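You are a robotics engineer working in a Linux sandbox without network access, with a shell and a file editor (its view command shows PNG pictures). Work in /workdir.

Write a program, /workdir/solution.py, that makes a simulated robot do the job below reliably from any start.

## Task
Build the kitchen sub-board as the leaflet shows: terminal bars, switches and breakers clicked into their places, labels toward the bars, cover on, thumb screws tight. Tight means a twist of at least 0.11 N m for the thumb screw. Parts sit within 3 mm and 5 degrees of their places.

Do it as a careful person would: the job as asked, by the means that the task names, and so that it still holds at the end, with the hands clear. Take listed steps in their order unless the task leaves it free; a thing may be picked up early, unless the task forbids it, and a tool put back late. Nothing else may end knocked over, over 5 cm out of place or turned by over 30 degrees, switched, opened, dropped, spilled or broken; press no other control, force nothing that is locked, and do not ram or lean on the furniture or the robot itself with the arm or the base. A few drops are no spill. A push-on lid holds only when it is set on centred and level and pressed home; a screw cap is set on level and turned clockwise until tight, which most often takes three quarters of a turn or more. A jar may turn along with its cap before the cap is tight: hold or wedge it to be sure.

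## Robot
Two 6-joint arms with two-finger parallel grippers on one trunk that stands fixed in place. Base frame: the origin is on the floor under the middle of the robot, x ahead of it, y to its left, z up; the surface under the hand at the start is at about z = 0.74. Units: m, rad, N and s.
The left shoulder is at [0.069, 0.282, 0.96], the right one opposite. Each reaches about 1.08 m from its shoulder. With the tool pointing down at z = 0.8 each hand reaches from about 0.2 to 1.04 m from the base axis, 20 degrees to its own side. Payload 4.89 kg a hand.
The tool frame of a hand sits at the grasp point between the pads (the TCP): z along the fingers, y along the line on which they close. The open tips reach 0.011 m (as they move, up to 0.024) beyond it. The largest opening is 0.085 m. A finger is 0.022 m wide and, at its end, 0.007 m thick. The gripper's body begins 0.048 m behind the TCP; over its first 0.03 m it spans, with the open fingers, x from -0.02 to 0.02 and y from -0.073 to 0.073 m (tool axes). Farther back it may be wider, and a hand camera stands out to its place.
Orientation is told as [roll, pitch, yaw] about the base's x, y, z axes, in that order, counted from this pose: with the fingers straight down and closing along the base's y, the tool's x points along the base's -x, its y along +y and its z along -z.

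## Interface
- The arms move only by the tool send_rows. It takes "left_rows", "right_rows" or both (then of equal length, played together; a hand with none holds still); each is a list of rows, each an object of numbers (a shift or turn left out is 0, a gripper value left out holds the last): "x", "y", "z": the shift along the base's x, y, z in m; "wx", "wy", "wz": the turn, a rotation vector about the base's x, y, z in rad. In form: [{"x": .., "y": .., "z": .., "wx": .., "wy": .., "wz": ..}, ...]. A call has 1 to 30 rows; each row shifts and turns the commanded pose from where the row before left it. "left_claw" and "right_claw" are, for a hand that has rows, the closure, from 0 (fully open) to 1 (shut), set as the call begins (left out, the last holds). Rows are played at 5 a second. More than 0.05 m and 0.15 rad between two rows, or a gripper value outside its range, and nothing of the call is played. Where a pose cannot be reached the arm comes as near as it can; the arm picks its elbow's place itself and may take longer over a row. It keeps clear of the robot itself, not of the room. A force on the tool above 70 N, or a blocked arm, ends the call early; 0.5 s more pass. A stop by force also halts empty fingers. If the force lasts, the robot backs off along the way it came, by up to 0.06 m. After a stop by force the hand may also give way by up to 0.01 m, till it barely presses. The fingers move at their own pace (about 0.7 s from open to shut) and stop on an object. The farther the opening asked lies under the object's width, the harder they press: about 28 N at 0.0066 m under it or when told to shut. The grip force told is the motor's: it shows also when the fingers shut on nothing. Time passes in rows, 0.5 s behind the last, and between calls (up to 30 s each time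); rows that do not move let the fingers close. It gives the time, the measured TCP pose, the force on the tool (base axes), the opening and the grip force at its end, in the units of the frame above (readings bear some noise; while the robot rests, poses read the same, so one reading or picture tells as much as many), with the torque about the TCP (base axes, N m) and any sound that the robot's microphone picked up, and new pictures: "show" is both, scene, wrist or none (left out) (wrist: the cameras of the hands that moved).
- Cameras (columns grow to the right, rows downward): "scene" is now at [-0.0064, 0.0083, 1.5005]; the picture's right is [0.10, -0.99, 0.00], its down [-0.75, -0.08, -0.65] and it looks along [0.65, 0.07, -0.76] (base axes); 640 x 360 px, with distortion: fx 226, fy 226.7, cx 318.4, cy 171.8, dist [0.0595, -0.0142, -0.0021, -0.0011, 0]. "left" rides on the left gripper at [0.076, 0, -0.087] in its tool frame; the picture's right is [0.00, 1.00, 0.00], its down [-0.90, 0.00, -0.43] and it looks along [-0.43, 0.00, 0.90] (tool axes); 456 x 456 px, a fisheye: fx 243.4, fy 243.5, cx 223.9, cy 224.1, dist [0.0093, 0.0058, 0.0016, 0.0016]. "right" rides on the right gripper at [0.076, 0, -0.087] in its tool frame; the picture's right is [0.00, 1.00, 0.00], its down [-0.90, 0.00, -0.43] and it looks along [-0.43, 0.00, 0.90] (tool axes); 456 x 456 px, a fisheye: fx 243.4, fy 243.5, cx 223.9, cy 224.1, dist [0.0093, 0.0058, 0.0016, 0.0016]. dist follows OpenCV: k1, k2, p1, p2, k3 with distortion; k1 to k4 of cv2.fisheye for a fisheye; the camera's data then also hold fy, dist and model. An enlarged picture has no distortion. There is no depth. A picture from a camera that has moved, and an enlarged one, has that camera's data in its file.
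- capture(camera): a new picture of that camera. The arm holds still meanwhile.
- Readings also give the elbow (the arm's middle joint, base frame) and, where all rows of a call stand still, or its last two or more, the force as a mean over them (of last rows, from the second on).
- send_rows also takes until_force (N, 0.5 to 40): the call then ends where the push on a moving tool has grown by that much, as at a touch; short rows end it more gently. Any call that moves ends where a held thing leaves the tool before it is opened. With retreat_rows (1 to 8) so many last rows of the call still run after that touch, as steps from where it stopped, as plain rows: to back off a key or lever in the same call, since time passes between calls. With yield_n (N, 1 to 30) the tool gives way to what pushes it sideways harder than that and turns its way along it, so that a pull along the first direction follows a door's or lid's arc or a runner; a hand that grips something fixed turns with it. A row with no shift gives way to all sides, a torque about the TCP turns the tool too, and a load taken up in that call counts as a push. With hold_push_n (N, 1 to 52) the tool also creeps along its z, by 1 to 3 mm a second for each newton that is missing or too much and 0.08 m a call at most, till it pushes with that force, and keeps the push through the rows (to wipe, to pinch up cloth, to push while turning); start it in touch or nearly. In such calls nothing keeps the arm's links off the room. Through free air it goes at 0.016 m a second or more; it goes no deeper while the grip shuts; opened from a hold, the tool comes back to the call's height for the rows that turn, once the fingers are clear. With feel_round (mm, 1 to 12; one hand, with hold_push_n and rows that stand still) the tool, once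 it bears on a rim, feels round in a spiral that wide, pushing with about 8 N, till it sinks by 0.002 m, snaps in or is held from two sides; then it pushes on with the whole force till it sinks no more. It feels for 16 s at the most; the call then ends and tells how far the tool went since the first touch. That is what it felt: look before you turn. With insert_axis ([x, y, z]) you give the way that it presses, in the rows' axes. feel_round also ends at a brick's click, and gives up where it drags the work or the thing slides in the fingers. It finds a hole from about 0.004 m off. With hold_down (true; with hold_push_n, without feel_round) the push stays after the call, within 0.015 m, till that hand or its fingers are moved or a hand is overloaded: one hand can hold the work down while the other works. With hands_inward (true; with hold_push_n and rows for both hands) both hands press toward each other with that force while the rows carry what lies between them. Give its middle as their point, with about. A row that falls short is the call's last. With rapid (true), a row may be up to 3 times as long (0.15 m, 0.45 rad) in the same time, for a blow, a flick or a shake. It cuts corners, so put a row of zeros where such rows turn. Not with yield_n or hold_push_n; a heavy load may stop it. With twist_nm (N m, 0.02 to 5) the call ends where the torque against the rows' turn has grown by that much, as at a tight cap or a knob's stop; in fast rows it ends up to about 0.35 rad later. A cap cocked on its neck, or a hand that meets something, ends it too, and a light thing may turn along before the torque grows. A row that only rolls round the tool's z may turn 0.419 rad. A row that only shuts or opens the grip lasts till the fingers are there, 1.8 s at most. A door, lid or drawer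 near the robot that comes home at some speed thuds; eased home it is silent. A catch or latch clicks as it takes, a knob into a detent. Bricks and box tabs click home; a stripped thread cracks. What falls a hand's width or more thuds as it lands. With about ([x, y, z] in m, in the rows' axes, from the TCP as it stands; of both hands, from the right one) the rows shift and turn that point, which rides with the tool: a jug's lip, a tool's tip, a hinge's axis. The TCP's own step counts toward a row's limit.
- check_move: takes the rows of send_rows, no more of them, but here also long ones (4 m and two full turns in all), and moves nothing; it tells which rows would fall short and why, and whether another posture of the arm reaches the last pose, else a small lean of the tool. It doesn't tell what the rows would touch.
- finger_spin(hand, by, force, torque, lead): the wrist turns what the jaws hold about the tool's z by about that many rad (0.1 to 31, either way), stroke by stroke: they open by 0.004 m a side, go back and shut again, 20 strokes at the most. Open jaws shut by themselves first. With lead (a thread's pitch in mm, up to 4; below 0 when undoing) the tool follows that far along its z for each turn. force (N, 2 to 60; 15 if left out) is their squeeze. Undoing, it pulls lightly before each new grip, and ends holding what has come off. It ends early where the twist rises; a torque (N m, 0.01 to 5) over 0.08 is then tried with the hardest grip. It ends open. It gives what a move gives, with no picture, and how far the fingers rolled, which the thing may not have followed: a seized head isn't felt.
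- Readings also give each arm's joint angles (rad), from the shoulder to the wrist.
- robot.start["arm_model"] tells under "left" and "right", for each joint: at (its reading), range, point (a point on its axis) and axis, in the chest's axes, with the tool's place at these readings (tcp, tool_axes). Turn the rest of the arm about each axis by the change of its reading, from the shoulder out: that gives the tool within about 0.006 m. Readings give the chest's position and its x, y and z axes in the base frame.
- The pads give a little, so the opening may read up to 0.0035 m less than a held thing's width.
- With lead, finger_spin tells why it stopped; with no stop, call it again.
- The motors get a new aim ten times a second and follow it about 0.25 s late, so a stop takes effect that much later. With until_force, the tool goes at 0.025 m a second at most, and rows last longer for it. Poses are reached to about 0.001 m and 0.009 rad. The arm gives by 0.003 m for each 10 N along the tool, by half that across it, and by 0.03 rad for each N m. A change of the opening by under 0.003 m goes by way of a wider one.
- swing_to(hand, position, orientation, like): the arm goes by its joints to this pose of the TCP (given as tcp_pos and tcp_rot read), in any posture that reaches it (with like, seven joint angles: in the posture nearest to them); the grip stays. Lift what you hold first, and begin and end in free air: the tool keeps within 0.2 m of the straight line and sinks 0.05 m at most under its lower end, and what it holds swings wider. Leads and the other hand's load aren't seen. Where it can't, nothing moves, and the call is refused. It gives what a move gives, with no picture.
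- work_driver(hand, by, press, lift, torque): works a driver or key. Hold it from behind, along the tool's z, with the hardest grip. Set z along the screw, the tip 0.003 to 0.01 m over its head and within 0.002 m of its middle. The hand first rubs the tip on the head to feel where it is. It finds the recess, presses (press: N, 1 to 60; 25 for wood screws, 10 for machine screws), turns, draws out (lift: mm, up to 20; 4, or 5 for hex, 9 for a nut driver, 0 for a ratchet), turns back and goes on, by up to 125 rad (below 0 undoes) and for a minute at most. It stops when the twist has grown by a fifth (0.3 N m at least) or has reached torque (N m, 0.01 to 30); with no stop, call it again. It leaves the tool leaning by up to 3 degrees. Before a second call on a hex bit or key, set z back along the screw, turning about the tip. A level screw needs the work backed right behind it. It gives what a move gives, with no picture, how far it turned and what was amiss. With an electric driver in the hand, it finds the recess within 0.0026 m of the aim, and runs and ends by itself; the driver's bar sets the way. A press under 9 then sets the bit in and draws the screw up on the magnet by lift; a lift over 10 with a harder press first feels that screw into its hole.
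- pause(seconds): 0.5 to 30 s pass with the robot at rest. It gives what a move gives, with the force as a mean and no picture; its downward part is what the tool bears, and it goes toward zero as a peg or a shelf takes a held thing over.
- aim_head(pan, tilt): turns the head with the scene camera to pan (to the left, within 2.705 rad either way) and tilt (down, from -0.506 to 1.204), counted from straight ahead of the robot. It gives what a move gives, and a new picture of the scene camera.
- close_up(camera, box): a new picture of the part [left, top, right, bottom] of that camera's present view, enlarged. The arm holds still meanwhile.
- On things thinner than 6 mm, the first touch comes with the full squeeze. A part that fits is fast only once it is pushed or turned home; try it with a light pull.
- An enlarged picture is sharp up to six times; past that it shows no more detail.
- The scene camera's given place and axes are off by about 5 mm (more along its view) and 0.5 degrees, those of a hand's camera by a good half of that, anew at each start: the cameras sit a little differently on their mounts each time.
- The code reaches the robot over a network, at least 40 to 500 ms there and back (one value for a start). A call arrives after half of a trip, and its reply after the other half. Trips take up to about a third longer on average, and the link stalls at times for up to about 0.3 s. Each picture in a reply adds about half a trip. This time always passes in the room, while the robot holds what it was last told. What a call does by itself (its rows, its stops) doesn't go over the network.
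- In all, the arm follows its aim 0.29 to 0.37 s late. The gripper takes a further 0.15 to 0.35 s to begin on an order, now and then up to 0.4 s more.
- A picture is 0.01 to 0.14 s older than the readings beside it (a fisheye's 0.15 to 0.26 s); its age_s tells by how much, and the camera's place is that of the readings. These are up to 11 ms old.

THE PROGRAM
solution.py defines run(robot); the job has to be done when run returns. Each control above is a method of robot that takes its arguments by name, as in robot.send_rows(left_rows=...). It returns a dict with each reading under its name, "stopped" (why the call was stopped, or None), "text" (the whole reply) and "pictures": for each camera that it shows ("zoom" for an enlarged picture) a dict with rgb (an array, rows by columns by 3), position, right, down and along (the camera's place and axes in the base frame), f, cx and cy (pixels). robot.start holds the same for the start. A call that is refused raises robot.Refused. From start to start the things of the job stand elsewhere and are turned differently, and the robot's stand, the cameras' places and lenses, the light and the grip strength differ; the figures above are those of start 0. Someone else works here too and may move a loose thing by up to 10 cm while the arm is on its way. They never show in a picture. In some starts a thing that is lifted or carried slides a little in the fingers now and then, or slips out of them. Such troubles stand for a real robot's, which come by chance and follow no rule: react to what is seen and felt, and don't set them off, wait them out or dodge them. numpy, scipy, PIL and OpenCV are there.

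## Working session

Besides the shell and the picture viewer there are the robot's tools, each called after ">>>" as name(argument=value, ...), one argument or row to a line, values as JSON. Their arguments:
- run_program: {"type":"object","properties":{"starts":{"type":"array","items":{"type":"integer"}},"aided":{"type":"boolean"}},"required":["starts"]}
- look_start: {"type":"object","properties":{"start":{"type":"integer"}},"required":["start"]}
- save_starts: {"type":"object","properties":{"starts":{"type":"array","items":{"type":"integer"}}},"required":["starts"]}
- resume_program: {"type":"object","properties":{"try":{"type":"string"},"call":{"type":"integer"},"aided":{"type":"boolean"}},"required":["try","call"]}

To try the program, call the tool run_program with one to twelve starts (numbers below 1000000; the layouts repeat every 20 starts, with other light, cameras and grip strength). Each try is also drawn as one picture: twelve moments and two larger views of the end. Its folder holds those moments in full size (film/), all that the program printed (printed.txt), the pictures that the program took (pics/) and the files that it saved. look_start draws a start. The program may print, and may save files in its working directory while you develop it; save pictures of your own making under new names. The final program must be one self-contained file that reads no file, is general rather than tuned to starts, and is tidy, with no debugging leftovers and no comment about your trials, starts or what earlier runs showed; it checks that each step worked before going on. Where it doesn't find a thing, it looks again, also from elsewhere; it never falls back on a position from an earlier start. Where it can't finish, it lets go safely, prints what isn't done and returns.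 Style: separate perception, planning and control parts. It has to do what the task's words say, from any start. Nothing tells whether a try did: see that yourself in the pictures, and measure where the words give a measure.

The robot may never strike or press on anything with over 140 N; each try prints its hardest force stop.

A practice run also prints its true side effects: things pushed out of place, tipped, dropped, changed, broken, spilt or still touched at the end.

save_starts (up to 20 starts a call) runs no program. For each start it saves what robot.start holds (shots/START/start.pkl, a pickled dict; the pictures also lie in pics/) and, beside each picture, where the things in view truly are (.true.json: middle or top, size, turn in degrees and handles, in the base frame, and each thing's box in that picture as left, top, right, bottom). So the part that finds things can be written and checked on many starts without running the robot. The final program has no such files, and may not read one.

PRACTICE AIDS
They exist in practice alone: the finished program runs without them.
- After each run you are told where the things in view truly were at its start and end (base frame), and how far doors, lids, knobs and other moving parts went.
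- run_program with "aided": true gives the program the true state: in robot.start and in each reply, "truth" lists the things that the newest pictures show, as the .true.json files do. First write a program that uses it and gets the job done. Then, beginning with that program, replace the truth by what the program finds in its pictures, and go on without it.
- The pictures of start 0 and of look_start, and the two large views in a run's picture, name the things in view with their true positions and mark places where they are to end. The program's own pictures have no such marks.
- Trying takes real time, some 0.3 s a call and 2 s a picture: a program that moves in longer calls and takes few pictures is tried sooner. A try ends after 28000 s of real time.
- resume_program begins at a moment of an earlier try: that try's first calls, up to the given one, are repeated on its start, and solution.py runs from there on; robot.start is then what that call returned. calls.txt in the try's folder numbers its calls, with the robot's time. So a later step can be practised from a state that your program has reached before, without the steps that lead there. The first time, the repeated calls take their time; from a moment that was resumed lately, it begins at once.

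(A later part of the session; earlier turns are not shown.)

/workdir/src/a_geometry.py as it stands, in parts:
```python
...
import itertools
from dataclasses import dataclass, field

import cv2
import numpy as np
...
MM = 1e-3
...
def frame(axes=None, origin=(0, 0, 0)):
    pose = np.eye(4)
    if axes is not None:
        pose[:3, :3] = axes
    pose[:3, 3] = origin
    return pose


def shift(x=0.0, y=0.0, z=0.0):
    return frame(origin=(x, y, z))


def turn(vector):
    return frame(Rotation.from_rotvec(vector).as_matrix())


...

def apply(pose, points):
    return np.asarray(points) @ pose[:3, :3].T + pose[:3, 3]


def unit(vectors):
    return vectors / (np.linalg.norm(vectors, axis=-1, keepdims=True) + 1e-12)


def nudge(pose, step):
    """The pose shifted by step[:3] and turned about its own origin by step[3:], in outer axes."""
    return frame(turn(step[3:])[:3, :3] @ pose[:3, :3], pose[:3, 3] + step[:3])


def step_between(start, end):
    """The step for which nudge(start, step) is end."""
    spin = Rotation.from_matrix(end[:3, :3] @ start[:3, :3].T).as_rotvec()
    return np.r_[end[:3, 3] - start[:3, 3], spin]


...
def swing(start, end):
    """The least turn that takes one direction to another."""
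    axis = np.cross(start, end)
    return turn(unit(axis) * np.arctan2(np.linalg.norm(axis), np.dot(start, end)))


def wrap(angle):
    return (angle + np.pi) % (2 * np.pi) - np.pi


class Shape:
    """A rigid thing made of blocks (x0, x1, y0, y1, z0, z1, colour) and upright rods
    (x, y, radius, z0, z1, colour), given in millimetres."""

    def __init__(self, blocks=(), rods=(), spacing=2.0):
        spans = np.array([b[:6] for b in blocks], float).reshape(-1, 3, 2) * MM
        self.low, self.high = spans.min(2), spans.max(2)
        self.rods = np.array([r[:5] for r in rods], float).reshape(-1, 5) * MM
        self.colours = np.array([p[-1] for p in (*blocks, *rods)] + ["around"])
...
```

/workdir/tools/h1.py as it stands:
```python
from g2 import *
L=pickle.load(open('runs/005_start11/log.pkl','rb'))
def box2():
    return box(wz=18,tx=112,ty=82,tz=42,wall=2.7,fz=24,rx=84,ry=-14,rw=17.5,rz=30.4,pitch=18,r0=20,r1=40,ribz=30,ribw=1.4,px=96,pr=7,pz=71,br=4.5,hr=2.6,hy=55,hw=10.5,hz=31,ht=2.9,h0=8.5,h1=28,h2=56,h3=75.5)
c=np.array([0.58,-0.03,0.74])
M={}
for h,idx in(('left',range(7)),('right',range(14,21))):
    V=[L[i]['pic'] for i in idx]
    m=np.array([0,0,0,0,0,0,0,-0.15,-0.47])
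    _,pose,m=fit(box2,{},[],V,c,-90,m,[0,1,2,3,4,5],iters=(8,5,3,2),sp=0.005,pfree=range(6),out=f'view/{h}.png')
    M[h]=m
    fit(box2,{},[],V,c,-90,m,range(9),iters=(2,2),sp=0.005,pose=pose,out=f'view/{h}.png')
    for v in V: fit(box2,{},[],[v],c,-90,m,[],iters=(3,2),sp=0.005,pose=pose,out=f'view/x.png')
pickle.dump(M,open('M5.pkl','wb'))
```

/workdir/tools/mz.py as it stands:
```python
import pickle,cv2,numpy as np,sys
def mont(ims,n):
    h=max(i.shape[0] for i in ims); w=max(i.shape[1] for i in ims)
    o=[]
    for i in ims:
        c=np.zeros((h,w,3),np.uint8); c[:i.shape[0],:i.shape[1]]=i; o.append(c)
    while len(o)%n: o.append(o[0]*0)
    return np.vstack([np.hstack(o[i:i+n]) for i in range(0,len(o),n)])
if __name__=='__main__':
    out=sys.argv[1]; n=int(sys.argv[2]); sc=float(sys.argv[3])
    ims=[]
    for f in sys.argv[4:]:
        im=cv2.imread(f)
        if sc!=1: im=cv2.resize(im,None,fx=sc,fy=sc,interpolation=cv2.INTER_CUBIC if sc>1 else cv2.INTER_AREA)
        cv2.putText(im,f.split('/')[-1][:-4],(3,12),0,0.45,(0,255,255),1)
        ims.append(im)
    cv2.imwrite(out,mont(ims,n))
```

View /workdir/view/x.png

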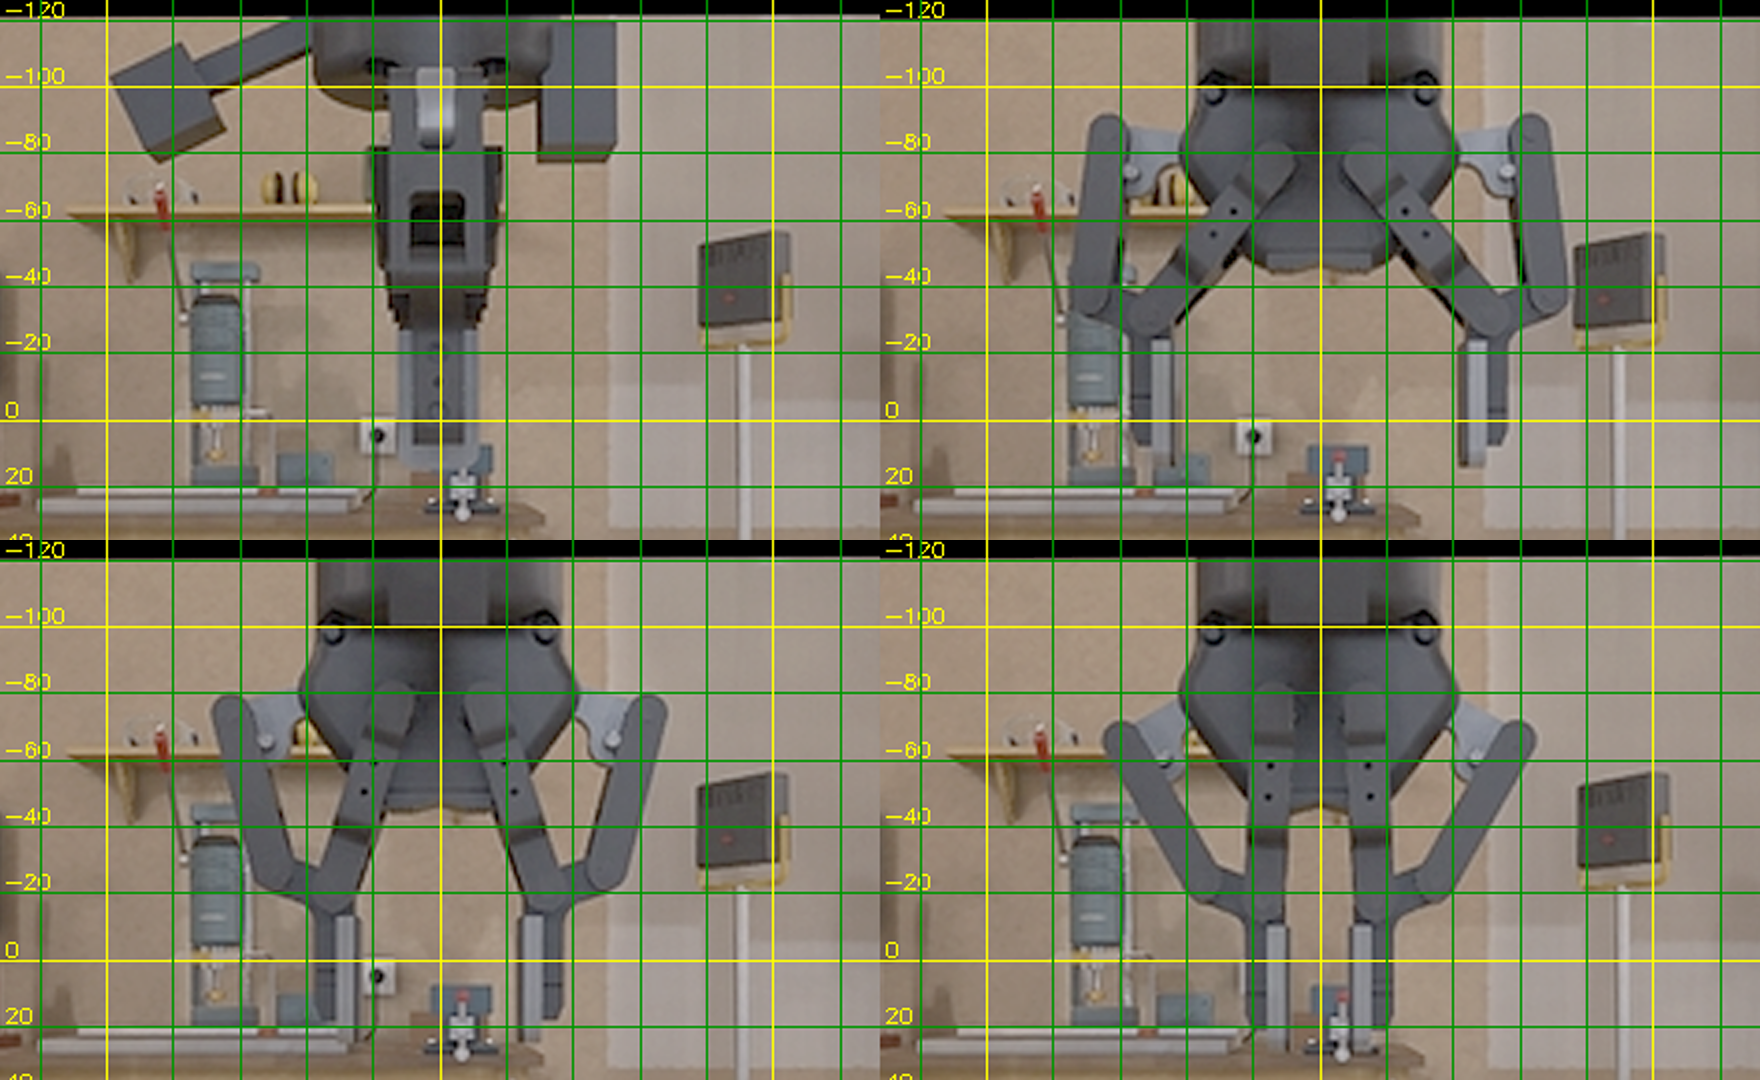

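```bash
cd /workdir; cat > /tmp/t.py <<'E'
import pickle,numpy as np,json
np.set_printoptions(precision=4,suppress=True,linewidth=150)
s=pickle.load(open('shots/11/start.pkl','rb'))
print([k for k in s])
for h in('left','right'):
    m=s['arm_model'][h]
    print(h,{k:v for k,v in m.items() if k!='joints'})
    for j in m['joints']: print('  ',j)
print({k:(v if k!='rgb' else v.shape) for k,v in s['pictures']['left'].items()})
print({k:(v if k!='rgb' else v.shape) for k,v in s['pictures']['scene'].items()})
for i in range(0,20,3):
    s=pickle.load(open(f'shots/{i}/start.pkl','rb')); print(i,s['chest position'],s['chest axes'],s['pictures']['scene']['position'],s['pictures']['left']['f'],s['pictures']['scene']['f'])
print(json.load(open('shots/11/pics/'+[f for f in __import__('os').listdir('shots/11/pics') if 'scene.true' in f][0]))[:3] if 0 else '')
E
python /tmp/t.py; ls shots/11/pics; python -c "
import json,glob
d=json.load(open(glob.glob('/workdir/shots/12/pics/*scene.true.json')[0]))
print(type(d)); 
for t in (d if isinstance(d,list) else d['things'])[:20]: print(t)
"; cat tools/collect.py | sed -n 1,70p
```

```text
['stopped', 'text', 't', 'left_tcp_pos', 'left_tcp_rot', 'left_force', 'left_wrist_torque', 'left_opening', 'left_gripper_force', 'left_joint angles', 'left_elbow', 'right_tcp_pos', 'right_tcp_rot', 'right_force', 'right_wrist_torque', 'right_opening', 'right_gripper_force', 'right_joint angles', 'right_elbow', 'chest position', 'chest axes', 'head pan, tilt', 'pictures', 'arm_model']
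left {'at': [0.20717, 0.29234, 0.0, 1.52507, 1.81759, 1.57045, 0.20717], 'range': [[-2.96706, 2.96706], [-1.65806, 1.95477], [0.0, 0.0], [0.03491, 2.86234], [-1.15192, 4.76475], [-2.96706, 2.96706], [-3.05433, 3.05433]], 'point': [[0.06, 0.42, 0.0], [0.0316, 0.2849, 0.0], [0.0316, 0.2849, 0.0], [0.1785, 0.388, 0.407], [0.5505, 0.3098, 0.3112], [0.5244, 0.1855, 0.3112], [0.6222, 0.1649, 0.2112]], 'axis': [[0.0, 0.0, -1.0], [0.2056, 0.9786, 0.0], [0.0, 0.0, 0.0], [0.2056, 0.9786, 0.0], [-0.2056, -0.9786, 0.0], [0.9786, -0.2056, 0.0], [0.0001, 0.0004, 1.0]], 'slides': [False, False, False, False, False, False, False], 'tcp': [0.6222, 0.1649, 0.0692], 'tool_axes': [[-1.0, 0.0, 0.0001], [0.0, 1.0, -0.0004], [-0.0001, -0.0004, -1.0]]}
000_left.json
000_left.png
000_left.true.json
000_right.json
000_right.png
000_right.true.json
000_scene.json
000_scene.png
000_scene.true.json
<class 'dict'>
{'name': 'sub-board back box', 'centre': [0.533, 0.172, 0.775], 'size': [0.26, 0.19, 0.071], 'yaw': 66.0, 'tilt': 0, 'foot_top_z': [0.74, 0.811], 'box': [254, 153, 344, 223]}
{'name': 'sub-board cover', 'centre': [0.598, 0.505, 0.776], 'size': [0.232, 0.172, 0.055], 'yaw': 179.0, 'tilt': 0, 'foot_top_z': [0.749, 0.804], 'box': [179, 129, 251, 186]}
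{'name': 'red main switch', 'centre': [0.687, -0.293, 0.784], 'size': [0.036, 0.082, 0.076], 'yaw': -8.0, 'tilt': 9, 'foot_top_z': [0.74, 0.827], 'box': [416, 153, 445, 176]}
{'name': 'grey trip switch', 'centre': [0.929, -0.175, 0.76], 'size': [0.036, 0.082, 0.076], 'yaw': -180.0, 'tilt': 86, 'foot_top_z': [0.739, 0.781], 'box': [386, 114, 409, 132]}
{'name': 'purple hob breaker', 'centre': [0.639, -0.152, 0.787], 'size': [0.018, 0.082, 0.076], 'yaw': -86.0, 'tilt': 0, 'foot_top_z': [0.749, 0.825], 'box': [389, 158, 398, 183]}
{'name': 'orange oven breaker', 'centre': [0.774, -0.08, 0.787], 'size': [0.018, 0.082, 0.076], 'yaw': -86.0, 'tilt': 0, 'foot_top_z': [0.749, 0.825], 'box': [371, 130, 378, 154]}
{'name': 'teal socket breaker', 'centre': [0.644, -0.214, 0.787], 'size': [0.018, 0.082, 0.076], 'yaw': -86.0, 'tilt': 0, 'foot_top_z': [0.749, 0.825], 'box': [406, 158, 417, 184]}
{'name': 'yellow light breaker', 'centre': [0.779, -0.142, 0.787], 'size': [0.018, 0.082, 0.076], 'yaw': -86.0, 'tilt': 0, 'foot_top_z': [0.749, 0.825], 'box': [386, 131, 395, 155]}
{'name': 'blue terminal bar', 'centre': [0.761, 0.136, 0.752], 'size': [0.06, 0.014, 0.025], 'yaw': 84.0, 'tilt': 0, 'foot_top_z': [0.74, 0.765], 'box': [313, 138, 327, 146]}
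{'name': 'green terminal bar', 'centre': [0.866, 0.191, 0.752], 'size': [0.06, 0.014, 0.025], 'yaw': -57.0, 'tilt': 0, 'foot_top_z': [0.74, 0.765], 'box': [305, 119, 319, 129]}
{'name': 'thumb screw', 'centre': [0.805, 0.472, 0.763], 'size': [0.019, 0.019, 0.028], 'yaw': -2.0, 'tilt': 0, 'foot_top_z': [0.749, 0.777]}
{'name': 'thumb screw', 'centre': [0.798, 0.649, 0.754], 'size': [0.019, 0.019, 0.028], 'yaw': -34.0, 'tilt': 0, 'foot_top_z': [0.74, 0.768], 'box': [204, 117, 209, 124]}
{'name': 'sub-board parts board', 'centre': [0.709, -0.147, 0.744], 'size': [0.25, 0.3, 0.009], 'yaw': -86.0, 'tilt': 0, 'foot_top_z': [0.74, 0.749], 'box': [357, 132, 429, 196]}
{'name': 'sub-board parts board', 'centre': [0.725, 0.475, 0.753], 'size': [0.25, 0.3, 0.027], 'yaw': -90.0, 'tilt': 0, 'foot_top_z': [0.74, 0.767], 'box': [200, 113, 278, 170]}
{'name': 'sub-board leaflet', 'centre': [1.012, 0.22, 0.873], 'size': [0.42, 0.193, 0.265], 'yaw': -89.0, 'tilt': 0, 'foot_top_z': [0.74, 1.005], 'box': [263, 39, 365, 123]}
import numpy as np, pickle, cv2
from scipy.spatial.transform import Rotation as Rot
R0=np.diag([-1.,1.,-1.])
def Rz(a): return Rot.from_euler('z',a).as_matrix()
def Ry(a): return Rot.from_euler('y',a).as_matrix()
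def Rx(a): return Rot.from_euler('x',a).as_matrix()
def project(p,P):
    d=np.atleast_2d(P)-p['position']
    x,y,z=d@p['right'],d@p['down'],d@p['along']
    m=p.get('model')
    if m=='fisheye':
        r=np.hypot(x,y); t=np.arctan2(r,z); k=p['dist']
        s=t*(1+k[0]*t**2+k[1]*t**4+k[2]*t**6+k[3]*t**8)/np.maximum(r,1e-9)
        return np.c_[p['cx']+p['f']*x*s,p['cy']+p['fy']*y*s]
    x,y=x/z,y/z
    if m=='radial':
        k=p['dist']; r2=x*x+y*y; s=1+k[0]*r2+k[1]*r2**2+k[4]*r2**3
        x,y=x*s+2*k[2]*x*y+k[3]*(r2+2*x*x),y*s+k[2]*(r2+2*y*y)+2*k[3]*x*y
    return np.c_[p['cx']+p['f']*x,p['cy']+p.get('fy',p['f'])*y]
class X:
    def __init__(s,robot):
        s.r=robot; s.last=robot.start; s.log=[]; s.cam={}
        for h in('left','right'):
            p=robot.start['pictures'].get(h)
            if p is None: p=robot.capture(camera=h)['pictures'][h]
            P,R=s.pose(h)
            s.cam[h]=dict(p,position=R.T@(p['position']-P),right=R.T@p['right'],down=R.T@p['down'],along=R.T@p['along'])
    def pose(s,h):
        return np.array(s.last[h+'_tcp_pos']),Rot.from_euler('xyz',s.last[h+'_tcp_rot']).as_matrix()@R0
    def rows(s,h,p,R,step=0.045,ang=0.14,n=None):
        P,Q=s.pose(h); d=np.array(p)-P; w=Rot.from_matrix(R@Q.T).as_rotvec()
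        n=n or int(max(1,np.ceil(np.linalg.norm(d)/step),np.ceil(np.linalg.norm(w)/ang)))
        return [dict(x=d[0]/n,y=d[1]/n,z=d[2]/n,wx=w[0]/n,wy=w[1]/n,wz=w[2]/n) for _ in range(n)]
    def send(s,h,rows,claw=None,**kw):
        a={h+'_rows':[{k:float(v) for k,v in r.items()} for r in rows]}
        if claw is not None: a[h+'_claw']=float(claw)
        s.last=s.r.send_rows(**a,**kw); return s.last
    def go(s,h,p,R,claw=None,fine=False,step=0.045,**kw):
        rows=s.rows(h,p,R,step)
        for i in range(0,len(rows),30): s.send(h,rows[i:i+30],claw,**kw)
        s.err(h,p,R)
        if fine:
            s.send(h,s.rows(h,p,R)+[{}]); s.err(h,p,R)
        return s.last
    def err(s,h,p,R):
        P,Q=s.pose(h)
        print('  %s t=%.1f err'%(h,s.last['t']),np.round((P-p)*1000,1),np.round(Rot.from_matrix(Q@R.T).as_rotvec()*1000,1),s.last['stopped'],s.last[h+'_force'],s.last[h+'_opening'])
    def zoom(s,h,pts,tag='',pad=1.0):
        P,R=s.pose(h); c=s.cam[h]
        c=dict(c,position=P+R@c['position'],right=R@c['right'],down=R@c['down'],along=R@c['along'])
        uv=project(c,np.array(pts)); lo,hi=uv.min(0),uv.max(0); m=(lo+hi)/2; r=max((hi-lo).max()/2*pad,30)
        box=[int(max(0,m[0]-r)),int(max(0,m[1]-r)),int(min(456,m[0]+r)),int(min(456,m[1]+r))]
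        o=s.r.close_up(camera=h,box=box)
        s.log.append(dict(tag=tag,hand=h,pic=o['pictures']['zoom'],read={k:v for k,v in s.last.items() if k!='pictures'},own={k:v for k,v in o.items() if k!='pictures'},box=box))
        return o
    def cap(s,h,tag=''):
        o=s.r.capture(camera=h)
        s.log.append(dict(tag=tag,hand=h,pic=o['pictures'][h],read={k:v for k,v in s.last.items() if k!='pictures'},own={k:v for k,v in o.items() if k!='pictures'}))
        return o
    def wait(s,t=0.5): s.last=s.r.pause(seconds=t); return s.last
    def save(s): pickle.dump(s.log,open('log.pkl','wb'))
def ball(c,r):
    return np.array(c)+r*np.vstack([np.eye(3),-np.eye(3)])
import json
def run(robot):
    x=X(robot); x.err=lambda *a:None
    truth={}
    def note(o):
        for t in o.get('truth',[]) if isinstance(o.get('truth'),list) else o.get('truth',{}).get('things',[]):
            if 'size' in t: truth[(t['name'],tuple(t['centre']))]=tTraceback (most recent call last):
  File "/tmp/t.py", line 8, in <module>
    for j in m['joints']: print('  ',j)
             ~^^^^^^^^^^
KeyError: 'joints'
```

```bash
cd /workdir; cat > /tmp/t.py <<'E'
import pickle,numpy as np,json,sys,cv2
sys.path.insert(0,'tools')
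from base import project
np.set_printoptions(precision=4,suppress=True,linewidth=150)
s=pickle.load(open('shots/11/start.pkl','rb'))
print(s['arm_model']['right'])
print({k:(v if k!='rgb' else v.shape) for k,v in s['pictures']['left'].items()})
for i in range(0,20,5):
    s=pickle.load(open(f'shots/{i}/start.pkl','rb')); print(i,s['chest position'],s['chest axes'],s['pictures']['scene']['position'],s['pictures']['left']['f'],s['pictures']['scene']['f'], s['head pan, tilt'])
log=pickle.load(open('runs/008_start11/log.pkl','rb'))
def ray(i,u,v):
    p=log[i]['pic']; d=p['along']+p['right']*(u-p['cx'])/p['f']+p['down']*(v-p['cy'])/p['f']; return p['position'],d/np.linalg.norm(d)
def tri(*obs):
    A=np.zeros((3,3));b=np.zeros(3)
    for o in obs:
        c,d=ray(*o); M=np.eye(3)-np.outer(d,d); A+=M;b+=M@c
    return np.linalg.solve(A,b)
def flat(i,u,v,z=0.742):
    c,d=ray(i,u,v); return c+d*(z-c[2])/d[2]
print('sheet near bottom',flat(2,1373-1280,254),flat(3,233,722-456),flat(5,1367-1280,617-456))
print('base near back',flat(2,1471-1280,253),flat(3,305,761-456),flat(5,1496-1280,727-456))
print('base far back',flat(2,1483-1280,388),flat(0,506,150))
print('gusset1 back',flat(2,1469-1280,290),flat(1,922-640,342),flat(0,561,279))
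print('gusset2 back',flat(2,1478-1280,370),flat(1,884-640,247),flat(0,523,177))
print('gusset1 top',tri((2,1423-1280,353),(1,996-640,213)))
print('far top',tri((1,920-640,59),(2,1446-1280,455)))
print('leaflet bottom',flat(0,156,343),flat(0,492,346),flat(2,1530-1280,230),flat(5,1563-1280,756-456),'back',flat(5,1470-1280,790-456),flat(2,1517-1280,313))
print('leaflet top',tri((0,507,90),(2,1525-1280,392),(4,872-640,865-456)), flat(0,142,88,1.005))
E
python /tmp/t.py
```

```text
{'at': [-0.2234, 0.10455, 0.0, 1.8216, 1.92615, 1.5708, -0.2234], 'range': [[-2.96706, 2.96706], [-1.65806, 1.95477], [0.0, 0.0], [0.03491, 2.86234], [-1.15192, 4.76475], [-2.96706, 2.96706], [-3.05433, 3.05433]], 'point': [[0.06, -0.42, 0.0], [0.0906, -0.2854, 0.0], [0.0906, -0.2854, 0.0], [0.1048, -0.423, 0.4227], [0.4632, -0.5044, 0.2863], [0.4913, -0.3806, 0.2863], [0.5888, -0.4027, 0.1863]], 'axis': [[0.0, 0.0, 1.0], [0.2215, 0.9752, 0.0], [0.0, 0.0, 0.0], [0.2215, 0.9752, 0.0], [-0.2215, -0.9752, 0.0], [-0.9752, 0.2215, -0.0001], [0.0001, 0.0, -1.0]], 'slides': [False, False, False, False, False, False, False], 'tcp': [0.5888, -0.4027, 0.0443], 'tool_axes': [[-1.0, 0.0, -0.0001], [0.0, 1.0, 0.0], [0.0001, 0.0, -1.0]]}
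{'position': array([0.5459, 0.1653, 1.1161]), 'right': array([-0.001 ,  1.    ,  0.0002]), 'down': array([0.9026, 0.0009, 0.4304]), 'along': array([ 0.4304,  0.0007, -0.9026]), 'f': 243.4, 'cx': 223.9, 'cy': 224.1, 'fy': 243.5, 'dist': array([0.0093, 0.0058, 0.0016, 0.0016]), 'model': 'fisheye', 'age_s': 0.225, 'rgb': (456, 456, 3)}
0 [-0.0, -0.0001, 0.9601] [[1.0, -0.0002, 0.0], [0.0002, 1.0, 0.0], [0.0, 0.0, 1.0]] [-0.0064  0.0083  1.5005] 243.4 226.0 [0.105, 0.86]
5 [0.0001, -0.0, 0.96] [[1.0, -0.0002, 0.0], [0.0002, 1.0, 0.0], [0.0, 0.0, 1.0]] [-0.0081  0.0032  1.4976] 243.4 290.7 [0.042, 0.895]
10 [0.0002, 0.0001, 0.96] [[1.0, 0.0, 0.0], [0.0, 1.0, 0.0], [0.0, 0.0, 1.0]] [-0.0052 -0.0059  1.5019] 243.4 258.0 [-0.073, 0.841]
15 [-0.0001, 0.0001, 0.96] [[1.0, -0.0002, 0.0], [0.0002, 1.0, 0.0], [0.0, 0.0, 1.0]] [-0.0061  0.0027  1.5004] 243.4 262.7 [0.035, 0.86]
sheet near bottom [ 0.845  -0.5558  0.742 ] [ 0.8431 -0.5508  0.742 ] [ 0.8444 -0.5557  0.742 ]
base near back [ 0.8433 -0.3657  0.742 ] [ 0.8478 -0.3614  0.742 ] [ 0.8426 -0.3651  0.742 ]
base far back [ 1.2604 -0.3656  0.742 ] [ 1.2698 -0.3659  0.742 ]
gusset1 back [ 0.9264 -0.377   0.742 ] [ 0.9348 -0.3785  0.742 ] [ 0.9348 -0.3759  0.742 ]
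gusset2 back [ 1.1814 -0.375   0.742 ] [ 1.1895 -0.3755  0.742 ] [ 1.1894 -0.3769  0.742 ]
gusset1 top [ 0.8839 -0.4149  0.9757]
far top [ 1.1452 -0.3932  1.028 ]
leaflet bottom [0.8471 0.1714 0.742 ] [ 0.8079 -0.2559  0.742 ] [ 0.7992 -0.2542  0.742 ] [ 0.8    -0.2473  0.742 ] back [ 0.9914 -0.2671  0.742 ] [ 0.9875 -0.273   0.742 ]
leaflet top [ 0.9378 -0.2674  1.0089] [0.9941 0.154  1.005 ]
```

```bash
cd /workdir; grep -n "0.47\|offset" tools/geo.py tools/g2.py tools/h1.py | head; cat runs/005_start11/printed.txt | tail -40 | cut -c1-260; sed -n 1,6p runs/005_start11/calls.txt | cut -c1-200
```

```text
tools/g2.py:2:ML=np.array([0.98,-0.63,-0.71,-2.66,-0.36,0.3,-1.65,-0.15,-0.47])
tools/g2.py:33:    _,_,MR=go(rcd,P(40,43,46,49,52,55,58),[0.553,-0.22,0.749],104,np.array([0,0,0,0,0,0,0,-0.15,-0.47]),[0,1,2,3,4,5],'view/f4.png',('tz',))
tools/h1.py:9:    m=np.array([0,0,0,0,0,0,0,-0.15,-0.47])
red above t 86.5 [0.721, -0.4208, 0.95] [-0.004, 0.005, -1.906] F [-0.1, 0.5, -0.3] [0.02, 0.02, -0.02] open 0.0653 0.1 | []
 down t 89.8 [0.7223, -0.42, 0.8199] [0.007, -0.002, -1.895] F [0.2, -0.2, 0.7] [-0.02, -0.02, 0.03] open 0.0653 0.1 | []
 grip t 92.1 [0.7222, -0.4205, 0.8199] [0.007, -0.002, -1.895] F [-0.4, 0.4, 0.8] [0.02, 0.0, -0.04] open 0.045 41.3 | []
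 lifted t 95.2 [0.7217, -0.422, 0.9294] [0.0, 0.006, -1.904] F [0.2, 0.3, -1.6] [0.0, -0.03, -0.01] open 0.045 41.2 | []
[0.1, 0.23, -2.02]
red over t 101.9 [0.5662, 0.0236, 0.8463] [0.0, -0.007, -1.574] F [0.0, 1.0, -2.1] [0.02, 0.01, -0.04] open 0.045 41.4 | []
want [0.566 0.024 0.834]
 push 5 t 103.8 [0.5665, 0.0236, 0.8402] [0.0, -0.003, -1.572] F [0.1, -0.2, -1.5] [0.06, -0.05, 0.03] open 0.045 42.0 | ['stopped in row 5 (right hand): the force on the tool changed']
 back t 105.0 [0.5663, 0.0227, 0.8443] [0.0, -0.007, -1.574] F [0.5, -0.4, -1.7] [0.01, 0.03, 0.01] open 0.045 41.2 | []
 push 12 t 106.7 [0.566, 0.0229, 0.841] [0.007, -0.007, -1.574] F [-0.1, -0.2, 1.3] [0.01, -0.05, 0.01] open 0.045 40.8 | ['stopped in row 5 (right hand): the force on the tool changed']
 back t 107.9 [0.5663, 0.0229, 0.8451] [-0.002, -0.005, -1.575] F [0.5, -0.3, -1.8] [0.02, 0.01, -0.01] open 0.045 41.2 | []
 push 20 t 110.1 [0.5658, 0.0242, 0.8349] [0.004, 0.0, -1.57] F [-2.6, -0.1, 1.5] [-0.08, -0.26, 0.0] open 0.045 41.2 | ['heard: snap', 'stopped in row 8 (right hand): the force on the tool changed']
{'stopped': "stopped in row 8 (right hand): the force on the tool changed by as much as was asked; the commanded pose now lies on the row's line, as far along as the tool got", 't': 110.1, "right joints allow a turn about the tool's z of": [0.873, -5.061], 'ch
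 pull t 111.8 [0.5658, 0.0234, 0.8351] [0.002, 0.005, -1.569] F [-1.1, 2.3, -1.1] [0.08, -0.05, 0.1] open 0.045 40.8 | ['stopped in row 4 (right hand): the force on the tool changed']
 open t 113.2 [0.5657, 0.0225, 0.8353] [0.0, -0.003, -1.569] F [0.6, -0.1, -0.2] [-0.01, -0.01, -0.02] open 0.0604 0.0 | []
purple above t 121.4 [0.5555, -0.3348, 0.9503] [-0.005, 0.003, 1.567] F [-0.4, 0.0, 0.1] [0.03, 0.01, -0.02] open 0.0653 0.0 | []
 down t 124.7 [0.5542, -0.3352, 0.8189] [0.004, 0.005, 1.573] F [-0.1, 0.4, 0.4] [-0.02, -0.04, -0.02] open 0.0653 0.1 | []
 grip t 127.0 [0.5542, -0.3353, 0.819] [0.004, 0.005, 1.573] F [-0.1, -0.3, -0.1] [0.0, 0.01, -0.01] open 0.0447 41.5 | []
 lifted t 130.1 [0.5559, -0.3346, 0.9298] [-0.003, -0.003, 1.573] F [-0.3, -0.6, 0.0] [0.02, -0.01, 0.0] open 0.0447 41.6 | []
[-0.13, -0.05, -1.13]
purple over t 136.0 [0.5655, -0.0387, 0.8462] [0.0, -0.005, 1.571] F [0.3, -1.1, -1.1] [0.01, 0.01, 0.02] open 0.0447 41.0 | []
want [ 0.566 -0.039  0.834]
 push 5 t 137.9 [0.5658, -0.0387, 0.839] [0.002, -0.004, 1.572] F [-1.0, -0.4, -0.2] [-0.02, 0.07, 0.03] open 0.0447 41.5 | ['stopped in row 5 (right hand): the force on the tool changed']
 back t 139.1 [0.5669, -0.0397, 0.843] [0.0, -0.004, 1.571] F [-0.2, -0.2, -0.9] [0.0, -0.03, 0.01] open 0.0447 41.6 | []
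 push 12 t 140.9 [0.5662, -0.0396, 0.8376] [0.003, -0.005, 1.573] F [-0.3, -0.4, 1.8] [-0.05, 0.35, 0.01] open 0.0447 41.4 | ['stopped in row 6 (right hand): the force on the tool changed']
 back t 142.1 [0.5659, -0.0393, 0.8417] [0.0, -0.005, 1.571] F [-1.0, -0.1, -0.3] [-0.01, 0.06, -0.02] open 0.0447 41.4 | []
 push 20 t 144.2 [0.5662, -0.0396, 0.834] [0.002, -0.003, 1.572] F [0.4, 0.4, -0.5] [-0.05, 0.13, 0.04] open 0.0447 41.4 | ['heard: snap', 'stopped in row 7 (right hand): the force on the tool changed']
{'stopped': "stopped in row 7 (right hand): the force on the tool changed by as much as was asked; the commanded pose now lies on the row's line, as far along as the tool got", 't': 144.2, "right joints allow a turn about the tool's z of": [4.189, -1.92], 'che
 pull t 145.9 [0.5661, -0.0397, 0.8341] [0.002, -0.003, 1.572] F [0.2, -0.6, -1.6] [0.0, -0.33, -0.03] open 0.0447 41.9 | ['stopped in row 4 (right hand): the force on the tool changed']
 open t 147.4 [0.5661, -0.0397, 0.8341] [0.002, -0.003, 1.572] F [0.9, -0.1, 0.1] [0.0, 0.01, -0.01] open 0.0602 0.0 | []
screw above t 155.5 [0.7183, 0.4188, 0.9486] [0.002, 0.002, -0.005] F [0.6, -0.8, 0.2] [-0.03, 0.02, -0.01] open 0.0396 0.0 | []
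 down t 159.3 [0.7184, 0.4195, 0.7834] [-0.002, -0.003, 0.003] F [0.9, 1.1, 1.1] [0.02, 0.01, -0.01] open 0.0396 0.1 | ['stopped in row 1 (left hand): the force on the tool changed ']
 grip t 160.9 [0.7184, 0.4194, 0.7836] [-0.002, -0.003, 0.003] F [-0.2, -0.3, 0.2] [0.0, 0.0, -0.01] open 0.0188 41.8 | []
 lifted t 164.2 [0.7175, 0.4188, 0.9309] [0.0, 0.0, 0.003] F [0.8, 0.5, 0.1] [0.0, -0.01, 0.0] open 0.0188 41.2 | []
[-0.11, 0.07, -0.25]
screw over t 170.3 [0.5666, -0.1259, 0.8661] [-0.003, 0.0, 0.004] F [-0.2, -0.1, 0.1] [-0.02, -0.03, 0.0] open 0.0188 41.0 | []
 push t 172.8 [0.566, -0.1259, 0.8486] [-0.007, 0.0, 0.003] F [0.2, 0.7, -0.3] [-0.09, -0.05, -0.04] open 0.0188 42.2 | ['stopped in row 8 (left hand): the force on the tool changed ']
 spin t 215.3 [0.5661, -0.126, 0.8477] [-0.012, -0.005, -2.576] F [0.4, -0.8, 0.0] [0.0, 0.0, 0.03] open 0.0282 0.1 | ['fingers rolled: 12.008', 'strokes: 5']
 spin t 267.9 [0.5659, -0.1258, 0.8467] [-0.007, 0.0, -2.002] F [-0.7, -0.3, -0.9] [-0.01, 0.01, 0.01] open 0.0282 0.2 | ['fingers rolled: 12.008', 'strokes: 5']
 spin t 321.4 [0.5656, -0.1258, 0.846] [-0.005, 0.005, -1.436] F [0.0, 0.6, 1.1] [-0.01, 0.02, -0.03] open 0.0282 0.0 | ['fingers rolled: 12.008', 'strokes: 5']
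1 1.6 s send_rows
2 3.4 s send_rows
3 3.6 s close_up
4 5.3 s send_rows
5 5.4 s close_up
6 7.7 s send_rows
```

```bash
cd /workdir; grep -n "m\[7\]\|m\[8\]" tools/geo.py | head -3; python - <<'E'
import re
s=open('src/a_geometry.py').read()
head=s[:s.index('class Shape:')]
head=head.replace('''def wrap(angle):
    return (angle + np.pi) % (2 * np.pi) - np.pi


''','''def angle_between(one, other):
    return np.arctan2(np.linalg.norm(np.cross(one, other)), np.dot(one, other))


''').replace('''    axis = np.cross(start, end)
    return turn(unit(axis) * np.arctan2(np.linalg.norm(axis), np.dot(start, end)))
''','''    axis = np.cross(start, end)
    if np.linalg.norm(axis) < 1e-9:
        axis = np.cross(start, Y if abs(start[1]) < 0.9 else X)
    return turn(unit(axis) * angle_between(start, end))
''').replace('''def apply(pose, points):
    return np.asarray(points) @ pose[:3, :3].T + pose[:3, 3]
''','''def apply(pose, points):
    return np.asarray(points) @ pose[:3, :3].T + pose[:3, 3]
''')
body='''def line(start, end, length=0.045, angle=0.14):
    """Poses on the straight way from start (left out) to end, no farther apart than given."""
    step = step_between(start, end)
    count = int(max(np.linalg.norm(step[:3]) / length, np.linalg.norm(step[3:]) / angle)) + 1
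    return [nudge(start, step * k / count) for k in range(1, count + 1)]


@dataclass
class Solids:
    """Boxes in any attitude, each with the margin that is to stay free around it."""
    poses: np.ndarray
    half: np.ndarray
    margin: np.ndarray

    @staticmethod
    def joined(many):
        return Solids(*(np.concatenate([getattr(s, key) for s in many]) for key in ("poses", "half", "margin")))

    def at(self, poses):
        """A copy of the boxes at each of the poses."""
        poses = np.reshape(poses, (-1, 1, 4, 4))
        return Solids((poses @ self.poses).reshape(-1, 4, 4), np.tile(self.half, (len(poses), 1)),
                      np.tile(self.margin, len(poses)))

    def slack(self, other, enough=0.01):
        """The least room that is left between the two sets beyond their margins, up to enough."""
        reach, other_reach = (np.einsum("nij,nj->ni", np.abs(s.poses[:, :3, :3]), s.half) + s.margin[:, None]
                              for s in (self, other))
        offset = self.poses[:, None, :3, 3] - other.poses[:, :3, 3]
        i, j = np.nonzero((np.abs(offset) - reach[:, None] - other_reach).max(2) < enough)
        mine, theirs = self.poses[i, :3, :3], other.poses[j, :3, :3]
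        a, b = mine.transpose(0, 2, 1), theirs.transpose(0, 2, 1)
        ways = unit(np.concatenate([a, b, np.cross(a[:, :, None], b[:, None]).reshape(-1, 9, 3)], 1))
        gaps = (np.abs(ways @ offset[i, j, :, None]) - np.abs(ways @ mine) @ self.half[i, :, None]
                - np.abs(ways @ theirs) @ other.half[j, :, None])[..., 0]
        gaps = np.where(np.linalg.norm(ways, axis=2) > 0.99, gaps, -np.inf).max(1)
        return (gaps - self.margin[i] - other.margin[j]).min(initial=enough)


class Shape:
    """A rigid thing made of blocks (x0, x1, y0, y1, z0, z1, colour) and upright rods
    (x, y, radius, z0, z1, colour), given in millimetres. Its edges are sampled at spacing."""

    def __init__(self, blocks=(), rods=(), spacing=2.0):
        self.pieces = list(blocks), list(rods)
        self.colours = np.array([p[-1] for p in (*blocks, *rods)] + ["nothing"])
        self.spacing = spacing * MM
        self.blocks = np.sort(np.array([b[:6] for b in blocks], float).reshape(-1, 3, 2)) * MM
        self.rods = np.array([r[:5] for r in rods], float).reshape(-1, 5) * MM
        around_rods = [[(x - r, x + r), (y - r, y + r), (z0, z1)] for x, y, r, z0, z1 in self.rods]
        self.spans = np.r_[self.blocks, np.reshape(around_rods, (-1, 3, 2))]
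        self.corners = np.array([corner for span in self.spans for corner in itertools.product(*span)])
        self.middle = (self.corners.min(0) + self.corners.max(0)) / 2
        self.radius = np.linalg.norm(self.corners - self.middle, axis=1).max()

    def with_parts(self, parts):
        """This shape with further (shape, pose) joined to it, none of them turned."""
        blocks, rods = map(list, self.pieces)
        for shape, pose in parts:
            x, y, z = pose[:3, 3] / MM
            blocks += [(*np.add(b[:6], (x, x, y, y, z, z)), b[6]) for b in shape.pieces[0]]
            rods += [(*np.add(r[:5], (x, y, 0, z, z)), r[5]) for r in shape.pieces[1]]
        return Shape(blocks, rods, self.spacing / MM)

    def solids(self, margin=0.0):
        poses = np.array([shift(*span.mean(1)) for span in self.spans])
        return Solids(poses, np.diff(self.spans)[..., 0] / 2, np.broadcast_to(margin, len(poses)))

    def cast(self, eye, rays):
        """For each ray: how far it runs, which piece it meets (-1: none) and on which side."""
        rate = 1 / np.where(np.abs(rays) < 1e-12, 1e-12, rays)
        entry = np.zeros((len(rays), len(self.blocks)))
        leave, side = entry + np.inf, entry.astype(int) - 1
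        for axis in range(3):
            one, two = (rate[:, axis, None] * (self.blocks[:, axis, k] - eye[axis]) for k in (0, 1))
            near = np.minimum(one, two)
            side[near > entry] = axis
            entry, leave = np.maximum(entry, near), np.minimum(leave, np.maximum(one, two))
        depth = np.where((entry < leave) & (side >= 0), entry, np.inf)
        if len(self.rods):
            off = eye[:2] - self.rods[:, :2]
            a = (rays[:, :2] ** 2).sum(1)[:, None] + 1e-15
            b = rays[:, :2] @ off.T
            square = b * b - a * ((off ** 2).sum(1) - self.rods[:, 2] ** 2)
            root = np.sqrt(np.maximum(square, 0))
            one, two = ((self.rods[:, k] - eye[2]) * rate[:, 2:] for k in (3, 4))
            cap, wall = np.minimum(one, two), (-b - root) / a
            entry = np.maximum(cap, wall)
            met = (square > 0) & (entry > 0) & (entry < np.minimum((root - b) / a, np.maximum(one, two)))
            depth = np.c_[depth, np.where(met, entry, np.inf)]
            side = np.c_[side, np.where(cap > wall, 2, 3)]
        piece, ray = depth.argmin(1), np.arange(len(rays))
        depth = depth[ray, piece]
        return depth, np.where(np.isfinite(depth), piece, -1), side[ray, piece]

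    def _stations(self, start, end):
        count = int((end - start) / self.spacing)
        return start + (np.arange(count) + 0.5) / max(count, 1) * (end - start)

    @cached_property
    def _fixed_edges(self):
        rows = []
        for span, axis in itertools.product(self.blocks, range(3)):
            along, one, two = np.roll(span, -axis, 0)
            for point in itertools.product(self._stations(*along), one, two):
                rows.append([*np.roll(point, axis), *np.eye(3)[axis]])
        for x, y, radius, *ends in self.rods:
            count = max(12, int(2 * np.pi * radius / self.spacing))
            for z, angle in itertools.product(ends, np.arange(count) * 2 * np.pi / count):
                cos, sin = np.cos(angle), np.sin(angle)
                rows.append([x + radius * cos, y + radius * sin, z, -sin, cos, 0])
        return np.array(rows)

    def edges(self, eye):
        """Points on all edges and on the rods' outlines as seen from eye, and their directions."""
        rows = []
        for x, y, radius, z0, z1 in self.rods:
            facing = np.arctan2(eye[1] - y, eye[0] - x)
            spread = np.arccos(min(1.0, radius / (np.hypot(eye[0] - x, eye[1] - y) + 1e-9)))
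            for angle, z in itertools.product((facing - spread, facing + spread), self._stations(z0, z1)):
                rows.append([x + radius * np.cos(angle), y + radius * np.sin(angle), z, *Z])
        rows = np.r_[self._fixed_edges, np.reshape(rows, (-1, 6))]
        return rows[:, :3], rows[:, 3:]
'''
head=head.replace("from dataclasses import dataclass, field\n","from dataclasses import dataclass, field\nfrom functools import cached_property, lru_cache\n")
open('src/a_geometry.py','w').write(head+body)
E
cat > tools/build.py <<'E'
import glob,sys
"""build.py [dev files...] : joins src/*.py (and dev/<name>.py) into solution.py"""
parts=[open(f).read().strip('\n') for f in sorted(glob.glob('/workdir/src/*.py'))]
core='\n\n\n'.join(parts)+'\n'
open('/workdir/tools/core.py','w').write(core)
extra=''.join('\n\n'+open(f'/workdir/dev/{n}.py').read() for n in sys.argv[1:] if n!='-')
if '-' not in sys.argv: open('/workdir/solution.py','w').write(core+extra)
compile(core+extra,'solution.py','exec')
E
mkdir -p dev; cat > dev/survey0.py <<'E'
import pickle
def run(robot):
    log=[]; truth={}; last=robot.start
    R0=np.diag([-1.,1.,-1.])
    def note(o):
        t=o.get('truth',[]); t=t if isinstance(t,list) else t.get('things',[])
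        for k in t:
            if 'size' in k: truth[(k['name'],tuple(np.round(k['centre'],2)))]=k
    def pose(h): return frame(Rotation.from_euler('xyz',last[h+'_tcp_rot']).as_matrix()@R0,last[h+'_tcp_pos'])
    def go(**goals):
        nonlocal last
        n=max(len(line(pose(h),g)) for h,g in goals.items()); a={}
        for h,g in goals.items():
            a[h+'_rows']=[dict(zip(('x','y','z','wx','wy','wz'),map(float,step_between(pose(h),g)/n)))]*n+[{}]*2
        last=robot.send_rows(**a)
    def shot(h,box,tag):
        o=robot.close_up(camera=h,box=[int(b) for b in box]); note(o)
        log.append(dict(tag=tag,hand=h,pic=o['pictures']['zoom'],read={k:v for k,v in last.items() if k not in('pictures','truth')}))
    note(robot.start)
    for x,yl,yr in((0.536,0.22,-0.46),(0.816,0.22,-0.46),(0.816,0.56,-0.12),(0.536,0.56,-0.12)):
        go(left=frame(R0,(x,yl,1.09)),right=frame(R0,(x,yr,1.09)))
        for h in('left','right'): shot(h,[96,40,352,296],'survey')
    go(left=frame(R0,(0.42,0.66,1.08)),right=frame(R0,(0.42,-0.62,1.08)))
    for pan in(0.2,-0.3):
        o=robot.aim_head(pan=pan,tilt=0.62); p=o['pictures']['scene']; f=p['f']
        shot('scene',[p['cx']-0.62*f,p['cy']-0.35*f,p['cx']+0.62*f,p['cy']+0.35*f],'head')
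    pickle.dump((log,list(truth.values()),{k:v for k,v in robot.start.items() if k!='truth'}),open('log.pkl','wb'))
E
python tools/build.py survey0; grep -n "cx" tools/geo.py | head -5
```

```text
50:    return p['position']+C@m[:3]/1e3, C@Rot.from_rotvec(m[3:6]/1e3).as_matrix(), p['f']*(1+m[6]/1e3), np.array([p['cx'],p['cy']])+m[7:9]
```

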